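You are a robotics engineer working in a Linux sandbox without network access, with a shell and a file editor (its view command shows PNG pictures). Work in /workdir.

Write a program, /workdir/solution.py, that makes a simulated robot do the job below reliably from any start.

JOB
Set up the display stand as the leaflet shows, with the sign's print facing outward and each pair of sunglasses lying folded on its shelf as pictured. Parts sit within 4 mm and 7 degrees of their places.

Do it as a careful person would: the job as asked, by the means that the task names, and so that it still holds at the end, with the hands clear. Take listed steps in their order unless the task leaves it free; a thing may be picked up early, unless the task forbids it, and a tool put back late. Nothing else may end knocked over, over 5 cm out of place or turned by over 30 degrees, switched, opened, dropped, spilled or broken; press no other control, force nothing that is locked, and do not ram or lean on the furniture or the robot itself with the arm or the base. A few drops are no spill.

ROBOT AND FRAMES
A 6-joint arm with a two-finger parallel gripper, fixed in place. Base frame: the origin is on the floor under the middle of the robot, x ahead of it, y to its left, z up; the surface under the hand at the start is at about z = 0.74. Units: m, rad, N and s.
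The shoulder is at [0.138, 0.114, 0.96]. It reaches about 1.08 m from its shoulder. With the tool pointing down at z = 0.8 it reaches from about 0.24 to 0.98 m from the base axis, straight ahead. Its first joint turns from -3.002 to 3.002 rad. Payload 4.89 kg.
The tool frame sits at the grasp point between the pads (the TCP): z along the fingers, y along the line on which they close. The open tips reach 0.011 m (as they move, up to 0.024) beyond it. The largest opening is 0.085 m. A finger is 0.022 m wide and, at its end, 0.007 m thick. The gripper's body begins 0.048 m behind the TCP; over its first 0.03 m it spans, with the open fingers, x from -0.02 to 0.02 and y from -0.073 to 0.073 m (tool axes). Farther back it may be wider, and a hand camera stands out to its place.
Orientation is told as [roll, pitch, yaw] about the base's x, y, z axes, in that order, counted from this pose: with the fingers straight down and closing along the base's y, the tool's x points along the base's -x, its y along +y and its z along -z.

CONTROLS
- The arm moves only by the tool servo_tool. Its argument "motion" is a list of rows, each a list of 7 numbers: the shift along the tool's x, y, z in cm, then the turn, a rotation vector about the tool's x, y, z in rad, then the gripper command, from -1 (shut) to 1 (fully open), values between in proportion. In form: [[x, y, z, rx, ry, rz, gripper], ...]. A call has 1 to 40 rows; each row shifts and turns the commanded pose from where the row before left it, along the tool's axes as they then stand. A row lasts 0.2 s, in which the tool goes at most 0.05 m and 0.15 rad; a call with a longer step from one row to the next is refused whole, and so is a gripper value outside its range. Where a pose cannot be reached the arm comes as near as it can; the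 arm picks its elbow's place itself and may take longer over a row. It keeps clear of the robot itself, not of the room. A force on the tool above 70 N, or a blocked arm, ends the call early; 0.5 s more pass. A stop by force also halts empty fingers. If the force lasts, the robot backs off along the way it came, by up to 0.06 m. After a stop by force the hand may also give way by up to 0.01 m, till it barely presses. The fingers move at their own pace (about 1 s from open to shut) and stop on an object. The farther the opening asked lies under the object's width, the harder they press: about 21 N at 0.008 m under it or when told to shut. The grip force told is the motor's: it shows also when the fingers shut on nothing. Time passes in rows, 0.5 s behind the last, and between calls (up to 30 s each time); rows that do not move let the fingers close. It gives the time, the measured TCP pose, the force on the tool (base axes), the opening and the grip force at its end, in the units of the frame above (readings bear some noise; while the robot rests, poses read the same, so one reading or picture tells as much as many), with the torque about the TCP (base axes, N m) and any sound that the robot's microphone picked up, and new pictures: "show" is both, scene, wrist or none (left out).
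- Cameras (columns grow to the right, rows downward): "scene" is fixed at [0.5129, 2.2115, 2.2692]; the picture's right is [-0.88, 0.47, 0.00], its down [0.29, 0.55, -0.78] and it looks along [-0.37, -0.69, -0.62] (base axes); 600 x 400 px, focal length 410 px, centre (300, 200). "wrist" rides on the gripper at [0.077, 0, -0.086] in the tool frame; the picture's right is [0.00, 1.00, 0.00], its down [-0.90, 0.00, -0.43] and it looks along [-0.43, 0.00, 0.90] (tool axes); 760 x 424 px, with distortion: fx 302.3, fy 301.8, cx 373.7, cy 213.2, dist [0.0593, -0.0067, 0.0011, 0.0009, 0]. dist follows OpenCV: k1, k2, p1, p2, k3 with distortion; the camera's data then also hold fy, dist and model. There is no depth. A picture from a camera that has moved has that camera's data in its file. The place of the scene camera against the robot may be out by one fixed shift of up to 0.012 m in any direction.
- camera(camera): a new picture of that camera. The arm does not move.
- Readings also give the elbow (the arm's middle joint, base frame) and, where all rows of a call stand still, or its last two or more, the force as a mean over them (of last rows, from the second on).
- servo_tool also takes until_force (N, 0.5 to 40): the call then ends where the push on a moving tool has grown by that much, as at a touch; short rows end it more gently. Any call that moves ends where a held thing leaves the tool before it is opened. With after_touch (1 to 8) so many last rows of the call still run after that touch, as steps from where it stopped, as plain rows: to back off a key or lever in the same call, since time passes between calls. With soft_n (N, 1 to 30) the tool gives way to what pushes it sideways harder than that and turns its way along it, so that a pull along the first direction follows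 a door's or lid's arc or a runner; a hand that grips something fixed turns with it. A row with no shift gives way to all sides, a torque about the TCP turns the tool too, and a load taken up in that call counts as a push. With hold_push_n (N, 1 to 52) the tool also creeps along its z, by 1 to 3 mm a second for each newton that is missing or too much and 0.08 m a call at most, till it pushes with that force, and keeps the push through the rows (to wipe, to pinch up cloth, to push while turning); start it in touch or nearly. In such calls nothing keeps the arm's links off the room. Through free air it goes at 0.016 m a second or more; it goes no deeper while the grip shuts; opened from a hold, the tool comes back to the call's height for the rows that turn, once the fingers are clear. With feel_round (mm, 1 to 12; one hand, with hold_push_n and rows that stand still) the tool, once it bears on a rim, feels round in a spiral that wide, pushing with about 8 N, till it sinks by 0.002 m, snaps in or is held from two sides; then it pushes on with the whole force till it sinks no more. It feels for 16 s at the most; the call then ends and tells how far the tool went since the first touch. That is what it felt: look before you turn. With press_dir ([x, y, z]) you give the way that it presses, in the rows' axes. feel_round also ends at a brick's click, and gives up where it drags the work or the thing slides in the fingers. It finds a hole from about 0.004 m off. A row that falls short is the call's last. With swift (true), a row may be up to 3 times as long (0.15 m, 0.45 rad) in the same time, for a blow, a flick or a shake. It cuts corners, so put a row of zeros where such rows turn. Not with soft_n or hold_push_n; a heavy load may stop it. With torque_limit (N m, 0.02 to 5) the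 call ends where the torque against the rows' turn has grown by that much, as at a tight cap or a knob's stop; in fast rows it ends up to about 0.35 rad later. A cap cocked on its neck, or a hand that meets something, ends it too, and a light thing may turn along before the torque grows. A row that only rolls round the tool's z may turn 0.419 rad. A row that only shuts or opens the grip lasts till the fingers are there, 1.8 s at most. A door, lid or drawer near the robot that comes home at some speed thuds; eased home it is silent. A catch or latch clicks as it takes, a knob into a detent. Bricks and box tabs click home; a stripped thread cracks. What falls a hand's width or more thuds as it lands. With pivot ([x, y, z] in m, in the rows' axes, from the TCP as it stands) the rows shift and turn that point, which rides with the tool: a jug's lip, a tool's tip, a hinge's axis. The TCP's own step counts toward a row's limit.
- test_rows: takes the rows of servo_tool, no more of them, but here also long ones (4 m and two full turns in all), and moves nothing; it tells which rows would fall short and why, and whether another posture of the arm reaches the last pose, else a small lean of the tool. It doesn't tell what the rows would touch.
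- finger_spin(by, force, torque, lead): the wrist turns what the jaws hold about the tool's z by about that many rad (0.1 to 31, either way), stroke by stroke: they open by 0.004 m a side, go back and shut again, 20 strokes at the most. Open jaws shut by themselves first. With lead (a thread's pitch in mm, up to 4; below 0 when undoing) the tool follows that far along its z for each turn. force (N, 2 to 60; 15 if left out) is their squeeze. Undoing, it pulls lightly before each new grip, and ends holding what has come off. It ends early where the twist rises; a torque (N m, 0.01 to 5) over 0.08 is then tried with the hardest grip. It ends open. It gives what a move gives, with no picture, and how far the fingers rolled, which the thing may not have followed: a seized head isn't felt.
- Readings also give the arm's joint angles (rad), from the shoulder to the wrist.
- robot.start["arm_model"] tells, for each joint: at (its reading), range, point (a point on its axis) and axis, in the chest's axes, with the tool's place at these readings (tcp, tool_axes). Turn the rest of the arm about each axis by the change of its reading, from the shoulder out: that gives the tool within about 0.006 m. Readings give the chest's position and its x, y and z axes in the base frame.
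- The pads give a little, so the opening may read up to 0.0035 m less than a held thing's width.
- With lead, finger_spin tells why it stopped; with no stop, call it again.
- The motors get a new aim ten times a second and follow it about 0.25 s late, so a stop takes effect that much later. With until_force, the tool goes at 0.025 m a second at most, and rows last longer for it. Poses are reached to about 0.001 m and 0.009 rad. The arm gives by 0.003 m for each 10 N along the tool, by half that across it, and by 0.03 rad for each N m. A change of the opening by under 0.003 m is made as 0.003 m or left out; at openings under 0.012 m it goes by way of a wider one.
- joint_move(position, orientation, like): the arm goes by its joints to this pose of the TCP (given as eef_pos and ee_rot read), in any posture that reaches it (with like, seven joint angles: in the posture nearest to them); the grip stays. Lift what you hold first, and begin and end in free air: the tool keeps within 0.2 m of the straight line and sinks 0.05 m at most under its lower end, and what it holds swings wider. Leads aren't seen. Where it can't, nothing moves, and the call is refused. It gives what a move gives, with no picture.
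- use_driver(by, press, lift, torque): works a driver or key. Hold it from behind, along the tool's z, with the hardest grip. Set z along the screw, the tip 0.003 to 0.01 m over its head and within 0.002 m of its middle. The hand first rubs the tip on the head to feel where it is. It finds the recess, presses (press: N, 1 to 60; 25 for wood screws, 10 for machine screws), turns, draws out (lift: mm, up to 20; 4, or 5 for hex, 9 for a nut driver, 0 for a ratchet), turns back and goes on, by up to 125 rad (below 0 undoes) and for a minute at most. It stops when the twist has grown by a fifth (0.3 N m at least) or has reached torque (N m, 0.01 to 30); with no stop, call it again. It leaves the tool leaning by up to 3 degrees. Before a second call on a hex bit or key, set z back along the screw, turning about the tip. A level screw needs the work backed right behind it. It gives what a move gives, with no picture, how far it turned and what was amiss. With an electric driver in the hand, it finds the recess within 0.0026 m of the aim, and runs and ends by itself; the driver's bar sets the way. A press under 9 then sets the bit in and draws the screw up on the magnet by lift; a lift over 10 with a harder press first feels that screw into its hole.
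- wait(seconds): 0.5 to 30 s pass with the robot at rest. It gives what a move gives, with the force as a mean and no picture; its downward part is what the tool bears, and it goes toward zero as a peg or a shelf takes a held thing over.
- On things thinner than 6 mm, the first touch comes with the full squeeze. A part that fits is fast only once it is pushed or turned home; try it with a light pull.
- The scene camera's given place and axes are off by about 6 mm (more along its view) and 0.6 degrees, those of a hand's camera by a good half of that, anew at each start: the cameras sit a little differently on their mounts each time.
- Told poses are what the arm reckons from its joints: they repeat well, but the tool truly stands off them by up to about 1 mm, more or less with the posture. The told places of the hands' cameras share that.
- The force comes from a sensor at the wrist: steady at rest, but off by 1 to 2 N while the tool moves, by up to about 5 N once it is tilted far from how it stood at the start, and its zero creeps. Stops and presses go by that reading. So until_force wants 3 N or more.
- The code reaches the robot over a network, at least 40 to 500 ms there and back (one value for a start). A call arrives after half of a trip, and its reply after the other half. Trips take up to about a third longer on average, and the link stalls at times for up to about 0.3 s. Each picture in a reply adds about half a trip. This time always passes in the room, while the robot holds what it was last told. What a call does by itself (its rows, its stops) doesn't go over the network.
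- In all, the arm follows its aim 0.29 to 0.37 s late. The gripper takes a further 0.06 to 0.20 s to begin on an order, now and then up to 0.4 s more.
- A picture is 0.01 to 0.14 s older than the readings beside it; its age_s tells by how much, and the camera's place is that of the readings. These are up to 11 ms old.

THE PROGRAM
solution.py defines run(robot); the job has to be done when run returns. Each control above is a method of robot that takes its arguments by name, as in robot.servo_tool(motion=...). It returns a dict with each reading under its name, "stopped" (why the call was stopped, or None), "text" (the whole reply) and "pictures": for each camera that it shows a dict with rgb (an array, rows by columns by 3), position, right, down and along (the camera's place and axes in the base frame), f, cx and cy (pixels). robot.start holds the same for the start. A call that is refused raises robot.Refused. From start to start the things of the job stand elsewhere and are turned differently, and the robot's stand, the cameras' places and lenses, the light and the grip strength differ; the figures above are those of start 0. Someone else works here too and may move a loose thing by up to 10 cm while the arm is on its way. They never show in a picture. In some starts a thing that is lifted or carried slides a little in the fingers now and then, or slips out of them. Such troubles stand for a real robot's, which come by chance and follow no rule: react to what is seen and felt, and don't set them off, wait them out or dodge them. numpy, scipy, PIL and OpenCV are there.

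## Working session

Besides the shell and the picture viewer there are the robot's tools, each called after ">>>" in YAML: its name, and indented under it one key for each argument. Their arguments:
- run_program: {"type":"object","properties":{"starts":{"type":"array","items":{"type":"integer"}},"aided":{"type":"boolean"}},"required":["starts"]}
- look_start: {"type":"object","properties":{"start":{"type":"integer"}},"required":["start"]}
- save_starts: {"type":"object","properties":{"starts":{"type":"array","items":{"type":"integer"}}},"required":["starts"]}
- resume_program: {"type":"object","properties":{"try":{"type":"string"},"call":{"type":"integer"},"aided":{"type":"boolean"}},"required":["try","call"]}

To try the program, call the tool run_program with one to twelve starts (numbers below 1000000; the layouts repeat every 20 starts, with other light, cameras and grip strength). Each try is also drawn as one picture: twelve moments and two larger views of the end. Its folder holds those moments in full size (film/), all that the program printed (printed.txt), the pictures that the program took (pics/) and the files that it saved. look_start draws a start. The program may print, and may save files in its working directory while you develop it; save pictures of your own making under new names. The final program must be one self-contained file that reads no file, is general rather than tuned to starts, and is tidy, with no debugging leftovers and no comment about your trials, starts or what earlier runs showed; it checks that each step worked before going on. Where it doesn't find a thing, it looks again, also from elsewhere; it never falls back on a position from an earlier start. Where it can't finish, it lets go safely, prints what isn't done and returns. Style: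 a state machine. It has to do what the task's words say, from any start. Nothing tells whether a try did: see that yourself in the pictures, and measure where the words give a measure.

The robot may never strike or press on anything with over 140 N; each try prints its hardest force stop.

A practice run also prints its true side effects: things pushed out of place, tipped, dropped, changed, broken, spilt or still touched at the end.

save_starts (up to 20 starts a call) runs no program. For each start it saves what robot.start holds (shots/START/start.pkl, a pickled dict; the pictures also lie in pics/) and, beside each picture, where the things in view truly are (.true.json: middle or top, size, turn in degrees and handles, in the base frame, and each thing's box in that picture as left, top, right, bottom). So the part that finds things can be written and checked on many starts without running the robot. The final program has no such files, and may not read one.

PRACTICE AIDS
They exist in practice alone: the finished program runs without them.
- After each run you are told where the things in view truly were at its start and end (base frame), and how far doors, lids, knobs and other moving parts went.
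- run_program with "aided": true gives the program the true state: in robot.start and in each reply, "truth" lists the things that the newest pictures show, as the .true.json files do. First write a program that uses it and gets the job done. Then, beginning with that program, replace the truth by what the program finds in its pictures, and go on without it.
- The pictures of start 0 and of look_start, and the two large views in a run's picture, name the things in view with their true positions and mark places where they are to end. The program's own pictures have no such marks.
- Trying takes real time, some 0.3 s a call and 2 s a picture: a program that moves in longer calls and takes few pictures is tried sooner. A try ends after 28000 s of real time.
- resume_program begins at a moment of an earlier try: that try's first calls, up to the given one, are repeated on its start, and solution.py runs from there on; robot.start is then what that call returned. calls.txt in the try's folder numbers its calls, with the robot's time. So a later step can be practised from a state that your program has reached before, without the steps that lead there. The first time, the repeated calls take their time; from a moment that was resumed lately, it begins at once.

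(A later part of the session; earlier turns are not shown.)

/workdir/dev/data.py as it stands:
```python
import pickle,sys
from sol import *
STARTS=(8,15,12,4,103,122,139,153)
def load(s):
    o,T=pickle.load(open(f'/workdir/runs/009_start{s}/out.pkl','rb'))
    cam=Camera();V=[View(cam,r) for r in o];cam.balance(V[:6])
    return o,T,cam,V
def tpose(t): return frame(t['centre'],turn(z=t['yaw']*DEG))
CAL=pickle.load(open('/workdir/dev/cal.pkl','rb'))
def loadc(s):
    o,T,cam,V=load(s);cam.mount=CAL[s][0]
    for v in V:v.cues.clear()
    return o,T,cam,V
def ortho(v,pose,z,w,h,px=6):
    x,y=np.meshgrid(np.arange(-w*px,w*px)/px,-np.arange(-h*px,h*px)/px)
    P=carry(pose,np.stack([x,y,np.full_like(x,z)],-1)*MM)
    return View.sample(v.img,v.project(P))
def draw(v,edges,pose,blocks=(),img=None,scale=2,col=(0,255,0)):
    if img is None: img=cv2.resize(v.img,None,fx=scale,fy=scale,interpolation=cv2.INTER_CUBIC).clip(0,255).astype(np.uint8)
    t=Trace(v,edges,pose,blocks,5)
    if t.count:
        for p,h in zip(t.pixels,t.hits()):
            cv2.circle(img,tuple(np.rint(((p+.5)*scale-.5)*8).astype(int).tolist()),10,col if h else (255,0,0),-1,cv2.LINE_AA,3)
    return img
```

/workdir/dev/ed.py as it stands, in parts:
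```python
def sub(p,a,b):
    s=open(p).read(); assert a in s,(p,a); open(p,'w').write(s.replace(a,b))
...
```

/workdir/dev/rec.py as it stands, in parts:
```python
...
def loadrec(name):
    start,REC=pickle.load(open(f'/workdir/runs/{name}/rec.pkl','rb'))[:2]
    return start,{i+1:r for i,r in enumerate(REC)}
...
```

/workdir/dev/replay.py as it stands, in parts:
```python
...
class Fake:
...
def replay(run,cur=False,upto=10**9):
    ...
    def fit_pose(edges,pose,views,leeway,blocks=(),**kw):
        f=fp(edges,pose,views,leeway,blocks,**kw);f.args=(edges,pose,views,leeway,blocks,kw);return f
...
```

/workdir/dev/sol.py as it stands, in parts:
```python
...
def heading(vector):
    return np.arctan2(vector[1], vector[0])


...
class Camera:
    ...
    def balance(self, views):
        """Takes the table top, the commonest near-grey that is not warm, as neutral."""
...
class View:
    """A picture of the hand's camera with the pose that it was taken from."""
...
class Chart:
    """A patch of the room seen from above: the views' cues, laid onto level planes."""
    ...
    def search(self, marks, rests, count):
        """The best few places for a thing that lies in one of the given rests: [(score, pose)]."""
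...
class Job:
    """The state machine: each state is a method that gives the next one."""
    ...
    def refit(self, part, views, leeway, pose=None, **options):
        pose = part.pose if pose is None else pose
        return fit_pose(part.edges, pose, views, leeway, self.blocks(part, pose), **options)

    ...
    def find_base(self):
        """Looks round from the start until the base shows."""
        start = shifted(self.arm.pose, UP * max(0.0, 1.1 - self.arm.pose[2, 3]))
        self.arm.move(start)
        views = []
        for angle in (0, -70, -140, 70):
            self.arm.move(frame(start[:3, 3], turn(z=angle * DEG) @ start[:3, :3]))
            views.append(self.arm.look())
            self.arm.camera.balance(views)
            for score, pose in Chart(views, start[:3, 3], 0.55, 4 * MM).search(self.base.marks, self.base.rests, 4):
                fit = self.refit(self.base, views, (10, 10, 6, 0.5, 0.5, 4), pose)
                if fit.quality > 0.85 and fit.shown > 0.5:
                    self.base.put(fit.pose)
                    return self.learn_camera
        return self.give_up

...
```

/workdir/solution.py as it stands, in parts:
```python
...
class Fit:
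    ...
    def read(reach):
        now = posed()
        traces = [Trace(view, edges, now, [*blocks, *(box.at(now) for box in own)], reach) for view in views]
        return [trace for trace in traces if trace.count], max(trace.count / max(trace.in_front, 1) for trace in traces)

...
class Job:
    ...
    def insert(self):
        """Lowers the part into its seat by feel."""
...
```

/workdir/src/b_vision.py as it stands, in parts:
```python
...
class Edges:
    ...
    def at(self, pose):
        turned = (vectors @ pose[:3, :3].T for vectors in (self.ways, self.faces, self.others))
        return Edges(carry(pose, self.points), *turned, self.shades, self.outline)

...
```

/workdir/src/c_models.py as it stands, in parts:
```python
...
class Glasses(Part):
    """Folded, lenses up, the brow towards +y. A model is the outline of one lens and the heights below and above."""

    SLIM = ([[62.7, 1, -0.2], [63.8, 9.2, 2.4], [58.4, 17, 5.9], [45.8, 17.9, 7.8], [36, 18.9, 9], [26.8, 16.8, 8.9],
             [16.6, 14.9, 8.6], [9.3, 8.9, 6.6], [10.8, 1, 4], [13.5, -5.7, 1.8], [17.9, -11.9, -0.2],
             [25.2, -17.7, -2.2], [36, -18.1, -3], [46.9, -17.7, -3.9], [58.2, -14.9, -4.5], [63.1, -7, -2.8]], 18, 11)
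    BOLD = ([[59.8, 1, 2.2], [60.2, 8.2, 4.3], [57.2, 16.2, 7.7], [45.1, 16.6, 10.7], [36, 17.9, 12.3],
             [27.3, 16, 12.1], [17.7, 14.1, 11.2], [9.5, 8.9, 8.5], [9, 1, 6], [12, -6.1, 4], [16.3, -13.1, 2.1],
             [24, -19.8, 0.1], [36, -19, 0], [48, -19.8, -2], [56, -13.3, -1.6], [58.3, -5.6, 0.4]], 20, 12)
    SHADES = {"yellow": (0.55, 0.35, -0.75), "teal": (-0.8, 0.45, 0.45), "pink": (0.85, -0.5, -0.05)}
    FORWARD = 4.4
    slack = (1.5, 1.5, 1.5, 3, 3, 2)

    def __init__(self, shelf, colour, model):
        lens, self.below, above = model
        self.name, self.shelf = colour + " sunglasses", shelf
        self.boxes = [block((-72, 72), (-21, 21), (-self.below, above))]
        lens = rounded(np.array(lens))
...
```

```bash
cd /workdir && cat dev/ed.py dev/replay.py dev/rec.py dev/mont.py && ls runs && python3 - <<'P'
import sys
sys.path.insert(0,'dev')
s=open('src/c_models.py').read()
i=s.index('    SLIM = ([['); j=s.index('    SHADES =')
new='''    SLIM = ([[63.0, 1.0, 0.4], [63.4, 9.1, 2.8], [57.9, 16.0, 5.8], [45.8, 18.2, 7.4], [36.0, 18.3, 8.6],
             [26.7, 17.1, 8.4], [16.8, 14.4, 8.0], [10.3, 8.5, 6.2], [10.7, 1.0, 3.9], [13.8, -5.5, 2.0],
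             [17.9, -11.9, -0.1], [25.4, -17.1, -2.2], [36.0, -18.1, -3.0], [46.9, -17.5, -3.8],
             [58.0, -14.6, -4.2], [62.3, -6.8, -2.2]], 18, 11)
    BOLD = ([[59.5, 1.0, 2.3], [60.2, 8.2, 4.2], [56.3, 14.5, 6.9], [45.1, 16.3, 9.3], [36.0, 16.5, 10.6],
             [27.3, 15.9, 10.8], [17.8, 13.9, 10.7], [9.9, 8.6, 8.9], [9.2, 1.0, 6.6], [12.4, -5.9, 4.2],
             [16.4, -13.0, 2.0], [24.3, -18.7, -0.2], [36.0, -18.9, -0.3], [47.6, -18.5, -2.2],
             [55.8, -13.2, -1.6], [58.2, -5.6, 0.5]], 20, 12)
'''
open('src/c_models.py','w').write(s[:i]+new+s[j:])
P
dev/build.sh dev/harness.py && python3 -c "import ast;ast.parse(open('solution.py').read())"; nproc
```

```text
def sub(p,a,b):
    s=open(p).read(); assert a in s,(p,a); open(p,'w').write(s.replace(a,b))
def cut(p,a,b,new):
    s=open(p).read(); i=s.index(a); j=s.index(b,i) if b else len(s); open(p,'w').write(s[:i]+new+s[j:])
G,V,M,A,J=['/workdir/src/'+n for n in('a_geometry.py','b_vision.py','c_models.py','d_arm.py','e_job.py')]
"""replay.py RUN [call:tag ...]  - replays the recorded replies through the run's own solution (or the current with CUR=1), draws fits"""
import sys,os,pickle,importlib.util,numpy as np,cv2
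from mont import mont
class Fake:
    class Refused(Exception): pass
    def __init__(s,start,REC): s.start,s.REC,s.i=start,REC,0
    def __getattr__(s,name):
        def call(**kw):
            if s.i>=len(s.REC): raise StopIteration
            n,k,r=s.REC[s.i]
            if n!=name or ('show' in k)!=('show' in kw): print('DIVERGED at',s.i+1);raise StopIteration
            s.i+=1;return r
        return call
def replay(run,cur=False,upto=10**9):
    path='/workdir/solution.py' if cur else f'/workdir/runs/{run}/solution.py'
    sp=importlib.util.spec_from_file_location('S',path);S=importlib.util.module_from_spec(sp);sp.loader.exec_module(S)
    start,REC=pickle.load(open(f'/workdir/runs/{run}/rec.pkl','rb'))[:2]
    np.set_printoptions(suppress=True)
    fits={};cap=[]
    fp,nt=S.fit_pose,S.note
    def fit_pose(edges,pose,views,leeway,blocks=(),**kw):
        f=fp(edges,pose,views,leeway,blocks,**kw);f.args=(edges,pose,views,leeway,blocks,kw);return f
    def note(tag,part,fit=None,*a,**kw):
        nt(tag,part,fit,*a,**kw)
        if fit is not None and hasattr(fit,'args'): cap.append((len(S.REC),tag.strip(),part,fit))
    S.fit_pose,S.note=fit_pose,note
    job=S.Job(S.Tap(Fake(start,REC[:upto])))
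    try: job.run()
    except StopIteration: pass
    S.fit_pose=fp
    return S,job,cap
def overlay(S,edges,pose,v,blocks,scale=2,img=None):
    if img is None: img=cv2.resize(v.img,None,fx=scale,fy=scale,interpolation=cv2.INTER_CUBIC).clip(0,255).astype(np.uint8)
    t=S.Trace(v,edges,pose,blocks,5)
    if t.count:
        for p,h in zip(t.pixels,t.hits()):
            cv2.circle(img,tuple(np.rint(((p+.5)*scale-.5)*8).astype(int).tolist()),12,(0,255,0) if h else (255,0,0),-1,cv2.LINE_AA,3)
    return img
if __name__=='__main__':
    want=[a.split(':') for a in sys.argv[2:]]
    S,job,cap=replay(sys.argv[1],os.environ.get('CUR'),max([int(w[0]) for w in want]) if want else 10**9)
    if not want: print('\n'.join(S.LOG))
    ims=[];sc=float(os.environ.get('SC',1.25))
    for n,tag in want:
        for c in cap:
            if c[0]==int(n) and c[1]==tag:
                e,p,views,l,b,kw=c[3].args
                im=overlay(S,e,c[3].pose,views[-1],b,sc)
                if os.environ.get('CROP'): im=im[:,int(220*sc):int(540*sc)].copy()
                cv2.putText(im,f'{n} {tag} q{c[3].quality:.2f}',(5,20),0,.6,(255,0,0),2);ims.append(im)
    if ims: mont(ims,int(os.environ.get('COLS',2)),'/workdir/dev/a.png')
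import pickle,sys,glob
from data import *
from mont import mont
def loadrec(name):
    start,REC=pickle.load(open(f'/workdir/runs/{name}/rec.pkl','rb'))[:2]
    return start,{i+1:r for i,r in enumerate(REC)}
def pic(R,i): return R[i][2]['pictures']['wrist']['rgb']
if __name__=='__main__':
    start,R=loadrec(sys.argv[1])
    ids=[int(a) for a in sys.argv[4:]]
    ims=[]
    for i in ids:
        while 'wrist' not in (R[i][2].get('pictures') or {}): i-=1
        im=pic(R,i).copy()
        if sys.argv[2]=='c': im=im[100:424,230:530].copy()
        cv2.putText(im,str(i),(5,20),0,.6,(255,0,0),2);ims.append(im)
    mont(ims,int(sys.argv[3]),'/workdir/dev/a.png',1.6 if sys.argv[2]=='c' else float(sys.argv[2]))
import sys,cv2,numpy as np
def mont(ims,cols,name,scale=1.0):
    ims=[cv2.resize(np.asarray(i).astype(np.uint8),None,fx=scale,fy=scale,interpolation=cv2.INTER_AREA if scale<1 else cv2.INTER_CUBIC) for i in ims]
    h=max(i.shape[0] for i in ims);w=max(i.shape[1] for i in ims)
    rows=(len(ims)+cols-1)//cols
    M=np.zeros((rows*h,cols*w,3),np.uint8)
    for k,i in enumerate(ims):
        if i.ndim==2:i=np.dstack([i]*3)
        M[k//cols*h:k//cols*h+i.shape[0],k%cols*w:k%cols*w+i.shape[1]]=i
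    cv2.imwrite(name,M[...,::-1])
002_start1
003_start1
004_start1
005_start1
006_start1
007_start1
008_start1
009_start103
009_start12
009_start122
009_start139
009_start15
009_start153
009_start4
009_start8
010_start1
011_start1
011_start8
2
```

>>> run_program:
  starts: [1,0,2,3]

```text
start 1: the program ran to its end; ended at 443 s after 186 calls; force stops 0; side effects: none; picture: runs/012_start1/film.png
truly, at the start (base frame, m): walnut display base middle [0.521, -0.223, 0.754], turned 126.0 degrees; short brass post middle [0.734, 0.069, 0.77], turned -134.0 degrees; white display shelf middle [0.647, -0.02, 0.756], turned -134.0 degrees; yellow sunglasses middle [0.363, -0.536, 0.763], turned -145.0 degrees; medium brass post middle [0.794, 0.011, 0.787], turned -134.0 degrees; white display shelf middle [0.707, -0.078, 0.756], turned -134.0 degrees; teal sunglasses middle [0.317, -0.469, 0.765], turned -145.0 degrees; tall brass post middle [0.853, -0.046, 0.805], turned -134.0 degrees; white display shelf middle [0.766, -0.136, 0.756], turned -134.0 degrees; pink sunglasses middle [0.268, -0.4, 0.763], turned -145.0 degrees; black name sign middle [0.216, -0.538, 0.776], turned 125.0 degrees; post tray middle [0.727, -0.057, 0.751], turned -134.0 degrees; display leaflet middle [0.693, -0.513, 0.873], turned -137.0 degrees
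truly, at the end (base frame, m): walnut display base middle [0.521, -0.224, 0.754], turned 126.0 degrees; white display shelf middle [0.595, -0.24, 0.794], turned 126.0 degrees; yellow sunglasses middle [0.598, -0.236, 0.82], turned 126.0 degrees; white display shelf middle [0.486, -0.18, 0.829], turned 126.0 degrees; teal sunglasses middle [0.49, -0.179, 0.857], turned 127.0 degrees; white display shelf middle [0.507, -0.303, 0.864], turned 126.0 degrees; pink sunglasses middle [0.512, -0.301, 0.89], turned 127.0 degrees; black name sign middle [0.533, -0.133, 0.779], turned 126.0 degrees; pink sunglasses inner arm middle [0.506, -0.31, 0.88], turned to -0.0 degrees (shut 0.0, open 86.0); teal sunglasses inner arm middle [0.487, -0.191, 0.844], turned to -0.0 degrees (shut 0.0, open 86.0); teal sunglasses outer arm middle [0.478, -0.179, 0.84], turned to -0.0 degrees (shut 0.0, open 86.0); yellow sunglasses inner arm middle [0.592, -0.245, 0.809], turned to -0.0 degrees (shut 0.0, open 86.0); yellow sunglasses outer arm middle [0.588, -0.24, 0.805], turned to 0.7 degrees (shut 0.0, open 86.0); display leaflet middle [0.693, -0.513, 0.873], turned -137.0 degrees; sample tray middle [0.291, -0.485, 0.749], turned -145.0 degrees; post tray middle [0.728, -0.057, 0.751], turned -134.0 degrees
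truly, parts that move: yellow sunglasses outer arm turns from 0 (shut) to 86 (open) degrees: 0.7 at the start, 0.2 to 1.2 on the way, 0.7 at the end; teal sunglasses inner arm turns from 0 (shut) to 86 (open) degrees: -0 at the start, -0 to 0.2 on the way, -0 at the end; pink sunglasses inner arm turns from 0 (shut) to 86 (open) degrees: -0 at the start, -0 to 0.1 on the way, -0 at the end; pink sunglasses outer arm turns from 0 (shut) to 86 (open) degrees: 0.7 at the start, 0.7 to 0.7 on the way, 0.7 at the end; teal sunglasses outer arm turns from 0 (shut) to 86 (open) degrees: -0 at the start, -0 to 0.2 on the way, -0 at the end; brown sample box right lid wing turns from 90 (shut) to 0 (open) degrees: 0 at the start, 0 to 0 on the way, 0 at the end; brown sample box lid turns from 90 (shut) to 0 (open) degrees: 0 at the start, 0 to 0 on the way, 0 at the end; brown sample box back wall turns from 90 (shut) to 0 (open) degrees: -0 at the start, -0 to -0 on the way, -0 at the end

start 0: the program ran to its end; ended at 455 s after 189 calls; force stops 0; side effects: none; picture: runs/012_start0/film.png
truly, at the start (base frame, m): walnut display base middle [0.514, -0.316, 0.754], turned 52.0 degrees; short brass post middle [0.736, -0.004, 0.77], turned -136.0 degrees; white display shelf middle [0.645, -0.09, 0.756], turned -136.0 degrees; yellow sunglasses middle [0.393, -0.578, 0.763], turned -131.0 degrees; medium brass post middle [0.793, -0.064, 0.787], turned -136.0 degrees; white display shelf middle [0.702, -0.151, 0.756], turned -136.0 degrees; teal sunglasses middle [0.332, -0.523, 0.765], turned -131.0 degrees; tall brass post middle [0.85, -0.125, 0.805], turned -136.0 degrees; white display shelf middle [0.76, -0.211, 0.756], turned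 -136.0 degrees; pink sunglasses middle [0.269, -0.468, 0.763], turned -131.0 degrees; black name sign middle [0.251, -0.615, 0.776], turned 139.0 degrees; post tray middle [0.724, -0.13, 0.751], turned -136.0 degrees
truly, at the end (base frame, m): walnut display base middle [0.515, -0.316, 0.754], turned 52.0 degrees; white display shelf middle [0.52, -0.392, 0.794], turned 52.0 degrees; yellow sunglasses middle [0.524, -0.395, 0.82], turned 51.0 degrees; white display shelf middle [0.547, -0.27, 0.829], turned 53.0 degrees; teal sunglasses middle [0.551, -0.275, 0.857], turned 53.0 degrees; white display shelf middle [0.435, -0.324, 0.864], turned 53.0 degrees; pink sunglasses middle [0.439, -0.326, 0.89], turned 53.0 degrees; black name sign middle [0.605, -0.302, 0.779], turned 52.0 degrees; pink sunglasses inner arm middle [0.428, -0.323, 0.879], turned to -0.0 degrees (shut 0.0, open 86.0); teal sunglasses inner arm middle [0.538, -0.275, 0.844], turned to -0.0 degrees (shut 0.0, open 86.0); teal sunglasses outer arm middle [0.548, -0.263, 0.84], turned to -0.0 degrees (shut 0.0, open 86.0); yellow sunglasses inner arm middle [0.514, -0.391, 0.809], turned to -0.0 degrees (shut 0.0, open 86.0); yellow sunglasses outer arm middle [0.519, -0.387, 0.805], turned to 0.7 degrees (shut 0.0, open 86.0); sample tray middle [0.313, -0.546, 0.749], turned -131.0 degrees; display leaflet middle [0.755, -0.533, 0.873], turned -132.0 degrees; post tray middle [0.724, -0.13, 0.751], turned -136.0 degrees
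truly, parts that move: teal sunglasses outer arm turns from 0 (shut) to 86 (open) degrees: -0 at the start, -0 to 0.3 on the way, -0 at the end; teal sunglasses inner arm turns from 0 (shut) to 86 (open) degrees: -0 at the start, -0 to 0.3 on the way, -0 at the end; yellow sunglasses inner arm turns from 0 (shut) to 86 (open) degrees: -0 at the start, -0 to 0.1 on the way, -0 at the end; yellow sunglasses outer arm turns from 0 (shut) to 86 (open) degrees: 0.7 at the start, 0.2 to 1.1 on the way, 0.7 at the end; pink sunglasses inner arm turns from 0 (shut) to 86 (open) degrees: -0 at the start, -0 to 0.1 on the way, -0 at the end; pink sunglasses outer arm turns from 0 (shut) to 86 (open) degrees: 0.7 at the start, 0.7 to 0.7 on the way, 0.7 at the end

start 2: the program ran to its end; ended at 135 s after 54 calls; force stops 0; side effects: none; picture: runs/012_start2/film.png
truly, at the start (base frame, m): walnut display base middle [0.503, -0.185, 0.754], turned 14.0 degrees; white display shelf middle [0.631, 0.042, 0.756], turned -157.0 degrees; yellow sunglasses middle [0.376, -0.458, 0.763], turned -134.0 degrees; medium brass post middle [0.788, 0.068, 0.787], turned -135.0 degrees; white display shelf middle [0.699, -0.021, 0.756], turned -135.0 degrees; teal sunglasses middle [0.318, -0.4, 0.765], turned -134.0 degrees; tall brass post middle [0.846, 0.009, 0.805], turned -135.0 degrees; white display shelf middle [0.758, -0.079, 0.756], turned -135.0 degrees; pink sunglasses middle [0.258, -0.342, 0.763], turned -134.0 degrees; black name sign middle [0.233, -0.487, 0.776], turned 136.0 degrees; pink sunglasses inner arm middle [0.267, -0.346, 0.752], turned to -0.0 degrees (shut 0.0, open 86.0); teal sunglasses outer arm middle [0.319, -0.412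, 0.748], turned to -0.0 degrees (shut 0.0, open 86.0); pink sunglasses outer arm middle [0.262, -0.351, 0.748], turned to 0.7 degrees (shut 0.0, open 86.0); sample tray middle [0.297, -0.421, 0.749], turned -134.0 degrees; yellow sunglasses outer arm middle [0.381, -0.466, 0.748], turned to 0.7 degrees (shut 0.0, open 86.0); display leaflet middle [0.698, -0.418, 0.873], turned -144.0 degrees
truly, at the end (base frame, m): walnut display base middle [0.503, -0.206, 0.754], turned 18.0 degrees; short brass post middle [0.46, -0.253, 0.774], turned -162.0 degrees; white display shelf middle [0.631, 0.042, 0.756], turned -157.0 degrees; yellow sunglasses middle [0.376, -0.458, 0.763], turned -134.0 degrees; medium brass post middle [0.788, 0.068, 0.787], turned -135.0 degrees; white display shelf middle [0.699, -0.021, 0.756], turned -135.0 degrees; teal sunglasses middle [0.318, -0.4, 0.765], turned -134.0 degrees; tall brass post middle [0.846, 0.009, 0.805], turned -135.0 degrees; white display shelf middle [0.758, -0.079, 0.756], turned -135.0 degrees; pink sunglasses middle [0.258, -0.342, 0.763], turned -134.0 degrees; black name sign middle [0.233, -0.487, 0.776], turned 136.0 degrees; pink sunglasses inner arm middle [0.267, -0.346, 0.752], turned to -0.0 degrees (shut 0.0, open 86.0); teal sunglasses outer arm middle [0.319, -0.412, 0.748], turned to -0.0 degrees (shut 0.0, open 86.0); display leaflet middle [0.698, -0.418, 0.873], turned -144.0 degrees; pink sunglasses outer arm middle [0.262, -0.351, 0.748], turned to 0.7 degrees (shut 0.0, open 86.0); yellow sunglasses outer arm middle [0.381, -0.466, 0.748], turned to 0.7 degrees (shut 0.0, open 86.0)
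truly, parts that move: pink sunglasses inner arm turns from 0 (shut) to 86 (open) degrees: -0 at the start, -0 to -0 on the way, -0 at the end; teal sunglasses outer arm turns from 0 (shut) to 86 (open) degrees: -0 at the start, -0 to -0 on the way, -0 at the end; pink sunglasses outer arm turns from 0 (shut) to 86 (open) degrees: 0.7 at the start, 0.7 to 0.7 on the way, 0.7 at the end; yellow sunglasses outer arm turns from 0 (shut) to 86 (open) degrees: 0.7 at the start, 0.7 to 0.7 on the way, 0.7 at the end; yellow sunglasses inner arm turns from 0 (shut) to 86 (open) degrees: -0 at the start, -0 to -0 on the way, -0 at the end; teal sunglasses inner arm turns from 0 (shut) to 86 (open) degrees: -0 at the start, -0 to -0 on the way, -0 at the end
Not done: short post, medium post, tall post, sign, shelf for the short post, shelf for the medium post, shelf for the tall post, yellow sunglasses, teal sunglasses, pink sunglasses

start 3: the program ran to its end; ended at 23 s after 10 calls; force stops 0; side effects: none; picture: runs/012_start3/film.png
truly, at the start (base frame, m): walnut display base middle [0.447, 0.128, 0.754], turned -119.0 degrees; white display shelf middle [0.375, 0.407, 0.756], turned -96.0 degrees; yellow sunglasses middle [0.534, -0.155, 0.763], turned -98.0 degrees; medium brass post middle [0.472, 0.523, 0.787], turned -96.0 degrees; white display shelf middle [0.458, 0.398, 0.756], turned -96.0 degrees; teal sunglasses middle [0.453, -0.143, 0.765], turned -98.0 degrees; tall brass post middle [0.554, 0.513, 0.805], turned -96.0 degrees; white display shelf middle [0.54, 0.389, 0.756], turned -96.0 degrees; pink sunglasses middle [0.37, -0.131, 0.763], turned -98.0 degrees; black name sign middle [0.435, -0.264, 0.776], turned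 172.0 degrees; display leaflet middle [0.749, 0.071, 0.873], turned -97.0 degrees; yellow sunglasses inner arm middle [0.544, -0.153, 0.752], turned to -0.0 degrees (shut 0.0, open 86.0); teal sunglasses inner arm middle [0.464, -0.137, 0.752], turned to -0.0 degrees (shut 0.0, open 86.0); teal sunglasses outer arm middle [0.461, -0.152, 0.748], turned to -0.0 degrees (shut 0.0, open 86.0); sample tray middle [0.448, -0.172, 0.749], turned -98.0 degrees
truly, at the end (base frame, m): walnut display base middle [0.447, 0.128, 0.754], turned -119.0 degrees; white display shelf middle [0.375, 0.407, 0.756], turned -96.0 degrees; yellow sunglasses middle [0.534, -0.155, 0.763], turned -98.0 degrees; medium brass post middle [0.472, 0.523, 0.787], turned -96.0 degrees; white display shelf middle [0.458, 0.398, 0.756], turned -96.0 degrees; teal sunglasses middle [0.453, -0.143, 0.765], turned -98.0 degrees; tall brass post middle [0.554, 0.513, 0.805], turned -96.0 degrees; white display shelf middle [0.54, 0.389, 0.756], turned -96.0 degrees; pink sunglasses middle [0.37, -0.131, 0.763], turned -98.0 degrees; black name sign middle [0.435, -0.264, 0.776], turned 172.0 degrees; display leaflet middle [0.749, 0.071, 0.873], turned -97.0 degrees; yellow sunglasses inner arm middle [0.544, -0.153, 0.752], turned to -0.0 degrees (shut 0.0, open 86.0); teal sunglasses inner arm middle [0.464, -0.137, 0.752], turned to -0.0 degrees (shut 0.0, open 86.0); teal sunglasses outer arm middle [0.461, -0.152, 0.748], turned to -0.0 degrees (shut 0.0, open 86.0); sample tray middle [0.448, -0.172, 0.749], turned -98.0 degrees; pink sunglasses inner arm middle [0.38, -0.129, 0.752], turned to -0.0 degrees (shut 0.0, open 86.0)
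truly, parts that move: yellow sunglasses inner arm turns from 0 (shut) to 86 (open) degrees: -0 at the start, -0 to -0 on the way, -0 at the end; teal sunglasses inner arm turns from 0 (shut) to 86 (open) degrees: -0 at the start, -0 to -0 on the way, -0 at the end; teal sunglasses outer arm turns from 0 (shut) to 86 (open) degrees: -0 at the start, -0 to -0 on the way, -0 at the end; yellow sunglasses outer arm turns from 0 (shut) to 86 (open) degrees: 0.7 at the start, 0.7 to 0.7 on the way, 0.7 at the end; pink sunglasses inner arm turns from 0 (shut) to 86 (open) degrees: -0 at the start, -0 to -0 on the way, -0 at the end
Not done: short post, medium post, tall post, sign, shelf for the short post, shelf for the medium post, shelf for the tall post, yellow sunglasses, teal sunglasses, pink sunglasses
```

```bash
cd /workdir && cat runs/012_start2/log.txt; cat runs/012_start3/log.txt; cat runs/012_start0/log.txt; python3 dev/rec.py 012_start3 0.8 2 3 5 7 9
```

```text
 27 calibrated base     q0.94 s1.00 at [ 0.5026 -0.1842  0.7538] yaw 14.2 
 27 found      yellow su q0.94 s1.00 at [ 0.3757 -0.457   0.763 ] yaw -133.8 
 27 found      teal sung q0.85 s1.00 at [ 0.3171 -0.3991  0.7646] yaw -133.9 
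 27 found      pink sung q0.96 s1.00 at [ 0.2573 -0.341   0.7632] yaw -133.8 
 27 found      sh-short  q0.87 s1.00 at [ 0.7578 -0.0793  0.7563] yaw 44.8 
 27 found      sh-medium q0.85 s1.00 at [ 0.6988 -0.0207  0.7564] yaw 44.9 
 27 found      sh-tall p q0.80 s1.00 at [0.6313 0.0419 0.7562] yaw 23.0 
 27 found      sign     q0.92 s0.56 at [ 0.2319 -0.4871  0.7753] yaw 135.4 
 27 found      tall post q0.97 s0.73 at [0.8455 0.0092 0.8049] yaw 38.3 
 27 found      medium po q0.95 s0.68 at [0.7866 0.0676 0.7872] yaw 133.8 
 27 found      short pos q0.97 s0.62 at [0.7281 0.1265 0.7701] yaw 45.4 
 30 near       short pos q0.78 s0.71 d[-4.6  5.   0.4] r[0.  0.  2.4] 
 32 near       short pos q0.70 s0.71 d[-3.6  2.8  0.2] r[ 0.   0.  -0.4] 
 34 between    short pos q0.70 s0.71 d[ 0.4 -0.1 -0.7] r[0.  0.  1.3] 
 36 gripped    short pos (0.0119, 35.9, [0.7, 0.5, -0.8])
 38 held       short pos q0.89 s0.37 d[-0.6 -0.4  0. ] r[ 0.  -0.8  0.1] 
 40 held       short pos q0.60 s0.38 d[0.8 0.2 1.6] r[ 0.1 -0.6 -0. ] 
 40   wide     short pos q0.96 s0.48 d[-9.3 -0.3 15.5] r[ 0.2  6.8 -0.1] 
 40 stand      base     q0.95 s0.67 d[-0.   0.3 -0.5] r[0.  0.  0.2] 
 41 lined      short pos [ 0.6 -0.5 26.4]
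 42 down       short pos (np.float64(18.4), [0.9, 0.2, 0.6], True)
 43 down       short pos (np.float64(18.3), [1.1, -0.1, 0.3], True)
 44 felt       short pos ([-0.0012, -0.0003, -0.0035], False)
 45 down       short pos (np.float64(14.7), [3.4, -0.2, 0.0], True)
 46 down       short pos (np.float64(14.7), [1.9, 0.3, 0.6], True)
 47 !! stopped in row 4: it sank and bears again, or is held from two sides; the commanded pose is now the measured one 
 47 felt       short pos ([-0.0017, -0.0005, -0.0061], True)
 48 down       short pos (np.float64(8.2), [-0.2, 1.7, -0.5], True)
 49 down       short pos (np.float64(7.5), [0.2, 0.6, -1.1], True)
 50 !! stopped in row 4: it sank and bears again, or is held from two sides; the commanded pose is now the measured one 
 50 felt       short pos ([-0.0008, 0.0025, -0.0138], True)
 53 stand      base     q0.35 s0.64 d[-7.1  3.  -0.3] r[0.  0.  3.4] 
 53 placed     short pos q0.41 s0.65 d[-1.7 -0.  -0.4] r[-0.  -2.7  5.6] 

 27 calibrated base     q0.92 s1.00 at [ 0.5144 -0.3157  0.754 ] yaw 52.0 
 27 found      yellow su q0.93 s1.00 at [ 0.3935 -0.5778  0.763 ] yaw -130.9 
 27 found      teal sung q0.84 s1.00 at [ 0.332  -0.5235  0.7644] yaw -131.0 
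 27 found      pink sung q0.96 s1.00 at [ 0.2687 -0.4684  0.7629] yaw -130.8 
 27 found      sh-short  q0.94 s1.00 at [ 0.6455 -0.0904  0.7567] yaw 43.5 
 27 found      sh-medium q0.90 s1.00 at [ 0.7029 -0.1507  0.7565] yaw 43.4 
 27 found      sh-tall p q0.87 s1.00 at [ 0.7607 -0.2115  0.7564] yaw 43.1 
 27 found      sign     q0.95 s0.53 at [ 0.2508 -0.6164  0.775 ] yaw 139.9 
 27 found      tall post q0.95 s0.73 at [ 0.8498 -0.1251  0.8052] yaw 39.9 
 27 found      medium po q0.93 s0.71 at [ 0.7926 -0.0651  0.7875] yaw 40.2 
 27 found      short pos q0.98 s0.71 at [ 0.7362 -0.0048  0.7699] yaw 37.9 
 30 near       short pos q0.97 s0.62 d[-0.1  0.3  0.3] r[0.  0.  5.2] 
 32 near       short pos q0.89 s0.71 d[-0.3  0.1  0.3] r[0.  0.  1.7] 
 34 between    short pos q0.92 s0.71 d[-0.1  0.1 -0.6] r[ 0.  0. -1.] 
 36 gripped    short pos (0.012, 20.6, [0.6, 0.3, 0.9])
 38 held       short pos q0.94 s0.35 d[-0.1 -0.  -0.9] r[-0.2  0.8 -0. ] 
 40 held       short pos q0.80 s0.38 d[ 1.1 -0.1 -0.3] r[ 0.1  1.4 -0. ] 
 40   wide     short pos q0.95 s0.38 d[-2.1 -0.1  3.8] r[ 0.1  4.7 -0. ] 
 40 stand      base     q0.96 s0.61 d[ 0.3  0.3 -0.1] r[ 0.  0. -0.] 
 41 lined      short pos [ 0.3  0.1 25. ]
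 42 down       short pos (np.float64(9.3), [-0.1, -0.6, 1.3], True)
 43 down       short pos (np.float64(9.3), [0.3, -0.4, 1.7], True)
 44 !! stopped in row 4: it sank and bears again, or is held from two sides; the commanded pose is now the measured one 
 44 felt       short pos ([0.0023, -0.0029, -0.0126], True)
 45 down       short pos (np.float64(-3.7), [-1.1, 2.2, 6.2], False)
 48 stand      base     q1.00 s0.64 d[ 0.8 -1.  -0. ] r[0. 0. 0.] 
 48 placed     short pos q0.90 s0.75 d[0.  0.2 0.1] r[-0.5 -0.8 -0.6] 
 51 near       medium po q0.96 s0.80 d[0.4 1.2 0.2] r[0.  0.  3.5] 
 53 between    medium po q0.98 s0.80 d[-0.4  0.3  0.7] r[0.  0.  0.5] 
 55 gripped    medium po (0.012, 20.8, [0.3, 0.5, -0.1])
 57 held       medium po q1.00 s0.39 d[-0.3  0.   0.1] r[-0.2 -0.5  0. ] 
 59 held       medium po q0.95 s0.39 d[-0.4  0.   0.3] r[-0.1 -0.4  0. ] 
 59 stand      base     q0.91 s0.53 d[ 0.2 -0.1 -0.1] r[ 0.  0. -0.] 
 60 lined      medium po [ 0.1 -0.3 25. ]
 61 down       medium po (np.float64(1.0), [0.0, 0.3, 1.1], True)
 64 stand      base     q0.96 s0.73 d[ 0.  -0.2 -0.1] r[0.  0.  0.1] 
 64 placed     medium po q1.00 s0.80 d[-0.   0.2  0.3] r[-0.3 -0.2 -0.2] 
 67 near       tall post q0.96 s0.82 d[0.3 0.9 0. ] r[0.  0.  4.2] 
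 69 between    tall post q0.98 s0.82 d[-0.1  0.   0. ] r[ 0.   0.  -0.2] 
 70 gripped    tall post (0.012, 20.8, [0.9, 0.5, 2.0])
 72 held       tall post q1.00 s0.47 d[-0.4 -0.2 -0.1] r[-0.  -0.2  0. ] 
 74 held       tall post q0.96 s0.47 d[-0.5 -0.2  0. ] r[ 0.2 -0.2 -0. ] 
 74 stand      base     q0.97 s0.38 d[ 0.   0.1 -0.2] r[0. 0. 0.] 
 75 lined      tall post [ 0.   0.4 24.7]
 76 down       tall post (np.float64(0.7), [-0.1, 0.2, 1.4], True)
 79 stand      base     q0.96 s0.71 d[0.4 0.2 0.1] r[ 0.   0.  -0.1] 
 79 placed     tall post q0.94 s0.82 d[-0.4  0.3  0.1] r[-0.3 -0.2 -1.1] 
 82 near       sign     q1.00 s0.57 d[1.  1.8 0.4] r[ 0.  0. -1.] 0.0
 84 between    sign     q0.94 s0.60 d[-0.1 -0.2  0.5] r[ 0.   0.  -0.2] 
 85 gripped    sign     (0.0701, 20.3, [0.4, -0.1, 1.2])
 87 held       sign     q0.90 s0.67 d[-0.1  0.  -0.4] r[-0.  -0.9  0.3] 
 89 held       sign     q1.00 s0.67 d[-0.1  0.  -0.3] r[-0.  -0.8  0.4] 
 89 stand      base     q0.83 s0.44 d[-0.5  0.2  0.5] r[0.  0.  0.3] 
 90 lined      sign     [ 0.3 -0.2 25.3]
 91 down       sign     (np.float64(0.1), [0.3, 1.1, 1.6], True)
 94 stand      base     q0.85 s0.37 d[-0.   0.6  0.4] r[ 0.   0.  -0.1] 
 94 placed     sign     q1.00 s0.60 d[-0.5 -0.2 -0.9] r[ 0.2 -0.  -0.1] 
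 97 near       sh-short  q1.00 s1.00 d[ 0.1  0.2 -0.5] r[ 0.  0. -0.] 
 99 between    sh-short  q1.00 s1.00 d[-0.1 -0.1 -0.3] r[ 0.  0. -0.] 
100 gripped    sh-short  (0.048, 20.1, [-0.2, 1.2, 2.6])
102 held       sh-short  q0.86 s0.47 d[ 0.2 -0.1  0. ] r[ 0.  -0.3 -0.1] 
104 held       sh-short  q1.00 s0.47 d[ 0.3 -0.  -0.4] r[0.  0.3 0.1] 
104 stand      base     q0.88 s0.19 d[-0.7 -0.6 -0.8] r[ 0.   0.  -0.1] 
105 lined      sh-short  [-0.2  0.1 18.1]
106 down       sh-short  (np.float64(0.2), [0.5, 0.1, 1.4], True)
109 stand      base     q0.92 s0.30 d[ 0.9 -0.  -0.5] r[ 0.   0.  -0.1] 
109 placed     sh-short  q1.00 s1.00 d[0.2 0.3 0.8] r[-0.5  0.1  0. ] 
112 near       sh-medium q1.00 s1.00 d[-0.5  0.4 -0.1] r[ 0.  0. -0.] 
114 between    sh-medium q1.00 s1.00 d[ 0.2  0.  -0.8] r[0. 0. 0.] 
116 gripped    sh-medium (0.048, 20.2, [0.5, 0.6, 1.5])
118 held       sh-medium q1.00 s0.47 d[0.3 0.1 0.2] r[-0.   0.2 -0.1] 
120 held       sh-medium q1.00 s0.47 d[ 0.3  0.  -0.3] r[ 0.   0.2 -0. ] 
120 stand      base     q0.95 s0.20 d[-0.5  0.5  0.7] r[ 0.  0. -0.] 
121 lined      sh-medium [-0.  -0.3 19.3]
122 down       sh-medium (np.float64(0.1), [0.2, 0.3, 1.4], True)
125 stand      base     q0.91 s0.39 d[ 0.1 -0.2  0.1] r[0.  0.  0.2] 
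125 placed     sh-medium q1.00 s1.00 d[-0.   0.4 -0. ] r[-0.  -0.1 -0.2] 
128 near       sh-tall p q1.00 s1.00 d[-0.9  0.7 -0.3] r[0.  0.  0.4] 
130 between    sh-tall p q1.00 s1.00 d[-0.1  0.2 -0.4] r[ 0.  0. -0.] 
131 gripped    sh-tall p (0.048, 20.1, [0.2, 0.9, 1.0])
133 held       sh-tall p q1.00 s0.47 d[-0.1 -0.  -0.1] r[0.  0.1 0. ] 
135 held       sh-tall p q0.96 s0.47 d[-0.1  0.  -0.1] r[ 0.  -0.2 -0.1] 
135 stand      base     q0.74 s0.20 d[-0.1 -0.3  0.1] r[ 0.   0.  -0.1] 
136 lined      sh-tall p [-0.3  0.4 19.9]
137 down       sh-tall p (np.float64(-0.0), [0.5, 0.5, 1.6], True)
140 stand      base     q0.85 s0.23 d[ 0.2 -0.  -0.3] r[0.  0.  0.2] 
140 placed     sh-tall p q1.00 s1.00 d[-0.6 -0.1  0.2] r[-0.1 -0.1 -0.4] 
143 near       yellow su q0.98 s1.00 d[ 0.4 -0.6 -1. ] r[0.  0.  0.3] 
145 between    yellow su q0.87 s1.00 d[0.2 0.3 1. ] r[ 0.   0.  -0.1] 
147 gripped    yellow su (0.0413, 20.8, [0.6, 0.4, 1.4])
149 held       yellow su q0.98 s0.67 d[-0.   0.6 -0.2] r[-1.2 -0.5 -0.6] 
151 held       yellow su q0.91 s0.69 d[ 0.1  0.5 -0.4] r[-1.2 -0.4 -0.6] 
151 stand      base     q0.93 s0.13 d[ 0.1 -0.2  0.6] r[ 0.   0.  -0.4] 
152 lined      yellow su [ 0.1 -0.4  4.4]
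153 down       yellow su (np.float64(-3.0), [0.4, -0.8, 1.4], True)
156 stand      base     q0.90 s0.32 d[-0.5  0.7 -0.5] r[0.  0.  0.4] 
156 placed     yellow su q1.00 s1.00 d[-0.9 -1.4 -0.2] r[ 1.2  1.4 -1. ] 
159 near       teal sung q1.00 s1.00 d[ 0.4 -0.1  0.1] r[ 0.   0.  -0.2] 
161 between    teal sung q0.94 s1.00 d[-0.3 -0.3  0.9] r[0. 0. 0.] 
163 gripped    teal sung (0.0403, 20.9, [-0.4, 0.9, 3.4])
165 held       teal sung q0.83 s0.55 d[ 0.6 -1.  -0.5] r[ 0.9  0.3 -0.5] 
165   wide     teal sung q0.86 s0.55 d[ 0.7 -1.  -0.5] r[ 1.1  0.3 -0.5] 
167 held       teal sung q0.78 s0.58 d[ 0.4 -1.4 -0. ] r[ 2.  -0.  -0.2] 
167   wide     teal sung q0.83 s0.56 d[ 0.3 -1.3  0.1] r[ 1.4 -0.1 -0.5] 
167 stand      base     q0.97 s0.12 d[-0.  -0.2  0.2] r[ 0.   0.  -0.2] 
168 lined      teal sung [ 0.4 -0.4  6. ]
169 down       teal sung (np.float64(-0.9), [0.6, -0.2, 2.1], True)
172 stand      base     q0.83 s0.34 d[ 0.   0.1 -0.1] r[0.  0.  0.1] 
172 placed     teal sung q1.00 s1.00 d[-1.3 -2.  -0.5] r[ 1.1 -0.2  0.5] 
175 near       pink sung q1.00 s1.00 d[ 0.2 -0.8  0.6] r[0.  0.  0.1] 
177 between    pink sung q0.89 s1.00 d[-0.4 -0.2  0.7] r[ 0.  0. -0.] 
179 gripped    pink sung (0.0413, 20.9, [1.0, 0.6, 1.1])
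181 held       pink sung q0.95 s0.69 d[-0.7 -0.3  0.7] r[ 1.6 -1.7  0. ] 
183 held       pink sung q0.98 s0.69 d[-0.8 -0.1  0.9] r[ 0.6 -1.7 -0.1] 
183 stand      base     q0.80 s0.27 d[ 0.2 -0.6 -0.4] r[ 0.  0. -0.] 
184 lined      pink sung [-0.3  0.3  4.9]
185 down       pink sung (np.float64(-2.5), [0.5, 0.8, 1.9], True)
188 stand      base     q0.88 s0.38 d[0.2 0.  0.1] r[0.  0.  0.1] 
188 placed     pink sung q1.00 s1.00 d[1.  0.3 0.1] r[0.4 0.1 0.4] 
```

View /workdir/dev/a.png

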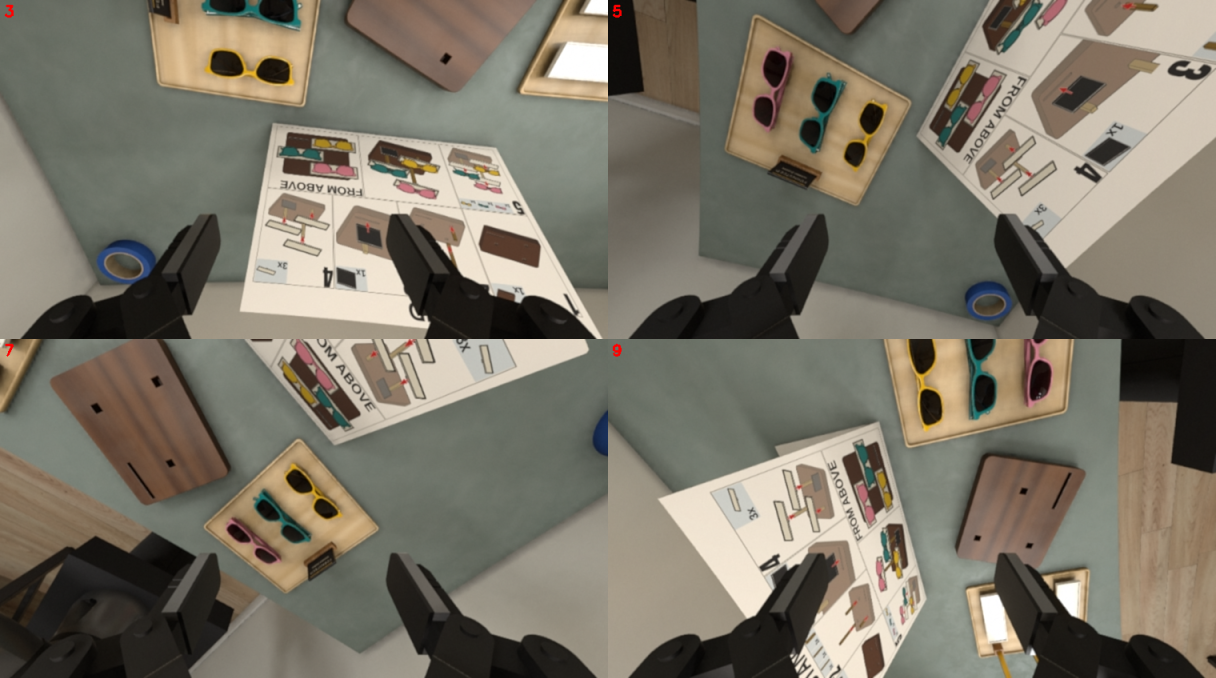

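```bash
cd /workdir && cat > dev/t1.py <<'P'
import sys,numpy as np
from rec import loadrec
import sol as S
np.set_printoptions(suppress=True,precision=3)
start,R=loadrec('012_start3')
class Rb: pass
rb=Rb();rb.start=start
job=S.Job(rb);cam=job.arm.camera
views=[]
for i in (3,5,7,9):
    views.append(S.View(cam,R[i][2]));cam.balance(views);print('cast',cam.cast)
    for score,pose in S.Chart(views,start['eef_pos'],0.55,.004).search(job.base.marks,job.base.rests,4):
        f=job.refit(job.base,views,(10,10,6,.5,.5,4),pose)
        print(i,round(score,2),pose[:3,3],round(S.heading(pose[:,0])/S.DEG),round(f.quality,2),round(f.shown,2),[round(job.refit(job.base,[v],(10,10,6,.5,.5,4),pose).quality,2) for v in views])
P
python3 dev/t1.py; SC=1.0 python3 dev/replay.py 012_start2 30:near 32:near 34:between 38:held 40:wide 53:placed
```

```text
cast [-0.045 -0.087]
3 0.55 [0.451 0.129 0.754] -120 0.96 0.34 [np.float64(0.96)]
3 0.52 [0.871 0.145 0.754] 48 0.32 0.64 [np.float64(0.32)]
3 0.51 [0.455 0.113 0.754] -108 0.96 0.34 [np.float64(0.96)]
3 0.51 [ 0.395 -0.195  0.754] 88 0.39 0.17 [np.float64(0.39)]
cast [-0.045 -0.087]
5 0.56 [0.455 0.125 0.754] -116 0.85 0.34 [np.float64(0.96), 0.0]
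5 0.55 [ 0.411 -0.179  0.754] 144 0.16 1.0 [np.float64(0.25), np.float64(0.18)]
5 0.54 [ 0.447 -0.155  0.754] 64 0.22 1.0 [np.float64(0.23), np.float64(0.17)]
5 0.54 [ 0.235 -0.099  0.754] -80 0.29 0.68 [0.0, np.float64(0.29)]
cast [-0.045 -0.087]
7 0.77 [0.451 0.125 0.754] -120 0.81 0.96 [np.float64(0.96), 0.0, np.float64(1.0)]
7 0.62 [ 0.179 -0.123  0.754] -80 0.39 0.61 [0.0, np.float64(0.51), np.float64(0.44)]
7 0.61 [0.183 0.157 0.754] -92 0.29 0.94 [0.0, 0.0, np.float64(0.29)]
7 0.6 [ 0.187 -0.107  0.754] -88 0.39 0.61 [0.0, np.float64(0.52), np.float64(0.44)]
cast [-0.045 -0.087]
9 0.79 [0.447 0.125 0.754] -120 0.56 0.95 [np.float64(0.96), 0.0, np.float64(1.0), np.float64(0.99)]
9 0.63 [ 0.183 -0.123  0.754] -80 0.3 0.6 [0.0, np.float64(0.51), np.float64(0.44), np.float64(0.3)]
9 0.62 [ 0.179 -0.107  0.754] 100 0.19 0.58 [0.0, np.float64(0.43), np.float64(0.31), np.float64(0.17)]
9 0.61 [ 0.183 -0.139  0.754] -92 0.33 0.61 [0.0, np.float64(0.5), np.float64(0.53), np.float64(0.21)]Traceback (most recent call last):
  File "/workdir/dev/replay.py", line 41, in <module>
    S,job,cap=replay(sys.argv[1],os.environ.get('CUR'),max([int(w[0]) for w in want]) if want else 10**9)
              ~~~~~~^^^^^^^^^^^^^^^^^^^^^^^^^^^^^^^^^^^^^^^^^^^^^^^^^^^^^^^^^^^^^^^^^^^^^^^^^^^^^^^^^^^^^
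  File "/workdir/dev/replay.py", line 28, in replay
    try: job.run()
         ~~~~~~~^^
  File "/workdir/runs/012_start2/solution.py", line 890, in run
    state = state()
  File "/workdir/runs/012_start2/solution.py", line 1157, in bring
    if not (self.refit_held(view) and self.refit_stand([view])):
                                      ~~~~~~~~~~~~~~~~^^^^^^^^
  File "/workdir/runs/012_start2/solution.py", line 1013, in refit_stand
    fit = fit_pose(edges, base.pose if pose is None else pose, views, leeway, blocks, own)
TypeError: replay.<locals>.fit_pose() takes from 4 to 5 positional arguments but 6 were given
```

View /workdir/dev/a.png

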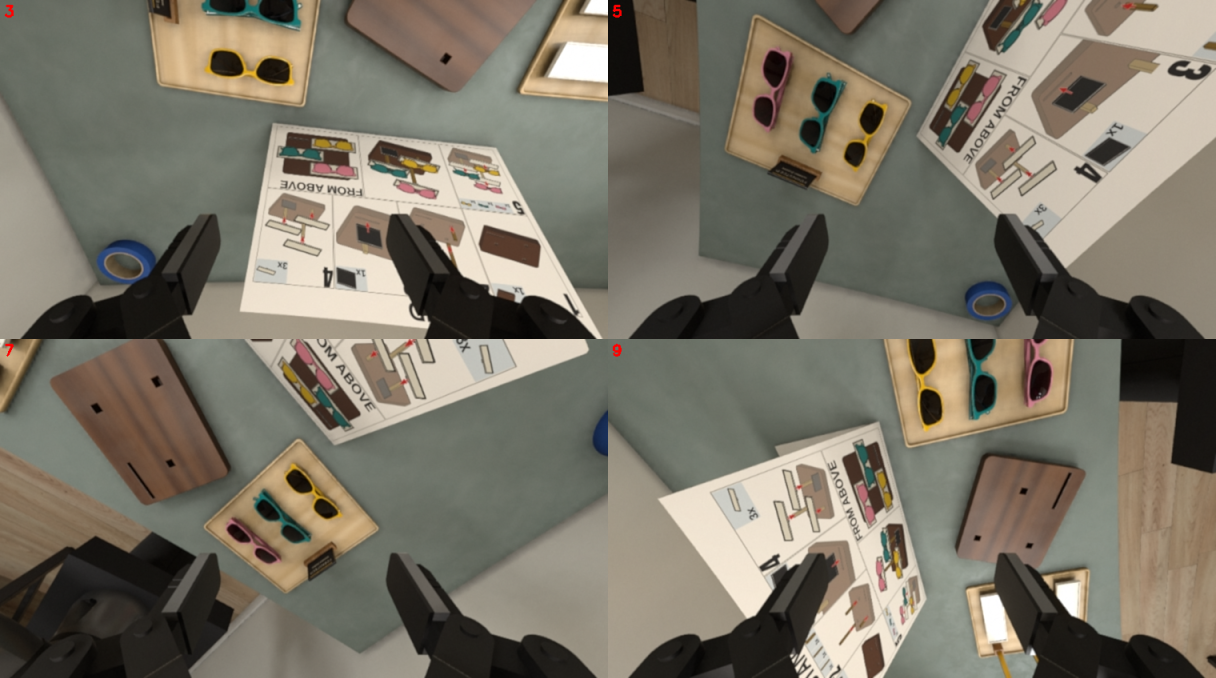

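```bash
cd /workdir && python3 - <<'P'
import sys;sys.path.insert(0,'dev')
from ed import *
sub(J,"fit = self.refit(self.base, views, (10, 10, 6, 0.5, 0.5, 4), pose)\n                if fit.quality > 0.85","fit = self.refit(self.base, views[-1:], (10, 10, 6, 0.5, 0.5, 4), pose)\n                if fit.quality > 0.85")
sub('/workdir/dev/replay.py',"""def fit_pose(edges,pose,views,leeway,blocks=(),**kw):
        f=fp(edges,pose,views,leeway,blocks,**kw);f.args=(edges,pose,views,leeway,blocks,kw);return f""","""def fit_pose(edges,pose,views,leeway,blocks=(),own=(),**kw):
        f=fp(edges,pose,views,leeway,blocks,own,**kw);f.args=(edges,pose,views,leeway,list(blocks)+[b.at(f.pose) for b in own],kw);return f""")
P
SC=1.6 CROP=1 COLS=3 python3 dev/replay.py 012_start2 30:near 32:near 34:between 38:held 40:wide 53:placed
```

```text
Not done: short post, medium post, tall post, sign, shelf for the short post, shelf for the medium post, shelf for the tall post, yellow sunglasses, teal sunglasses, pink sunglasses
```

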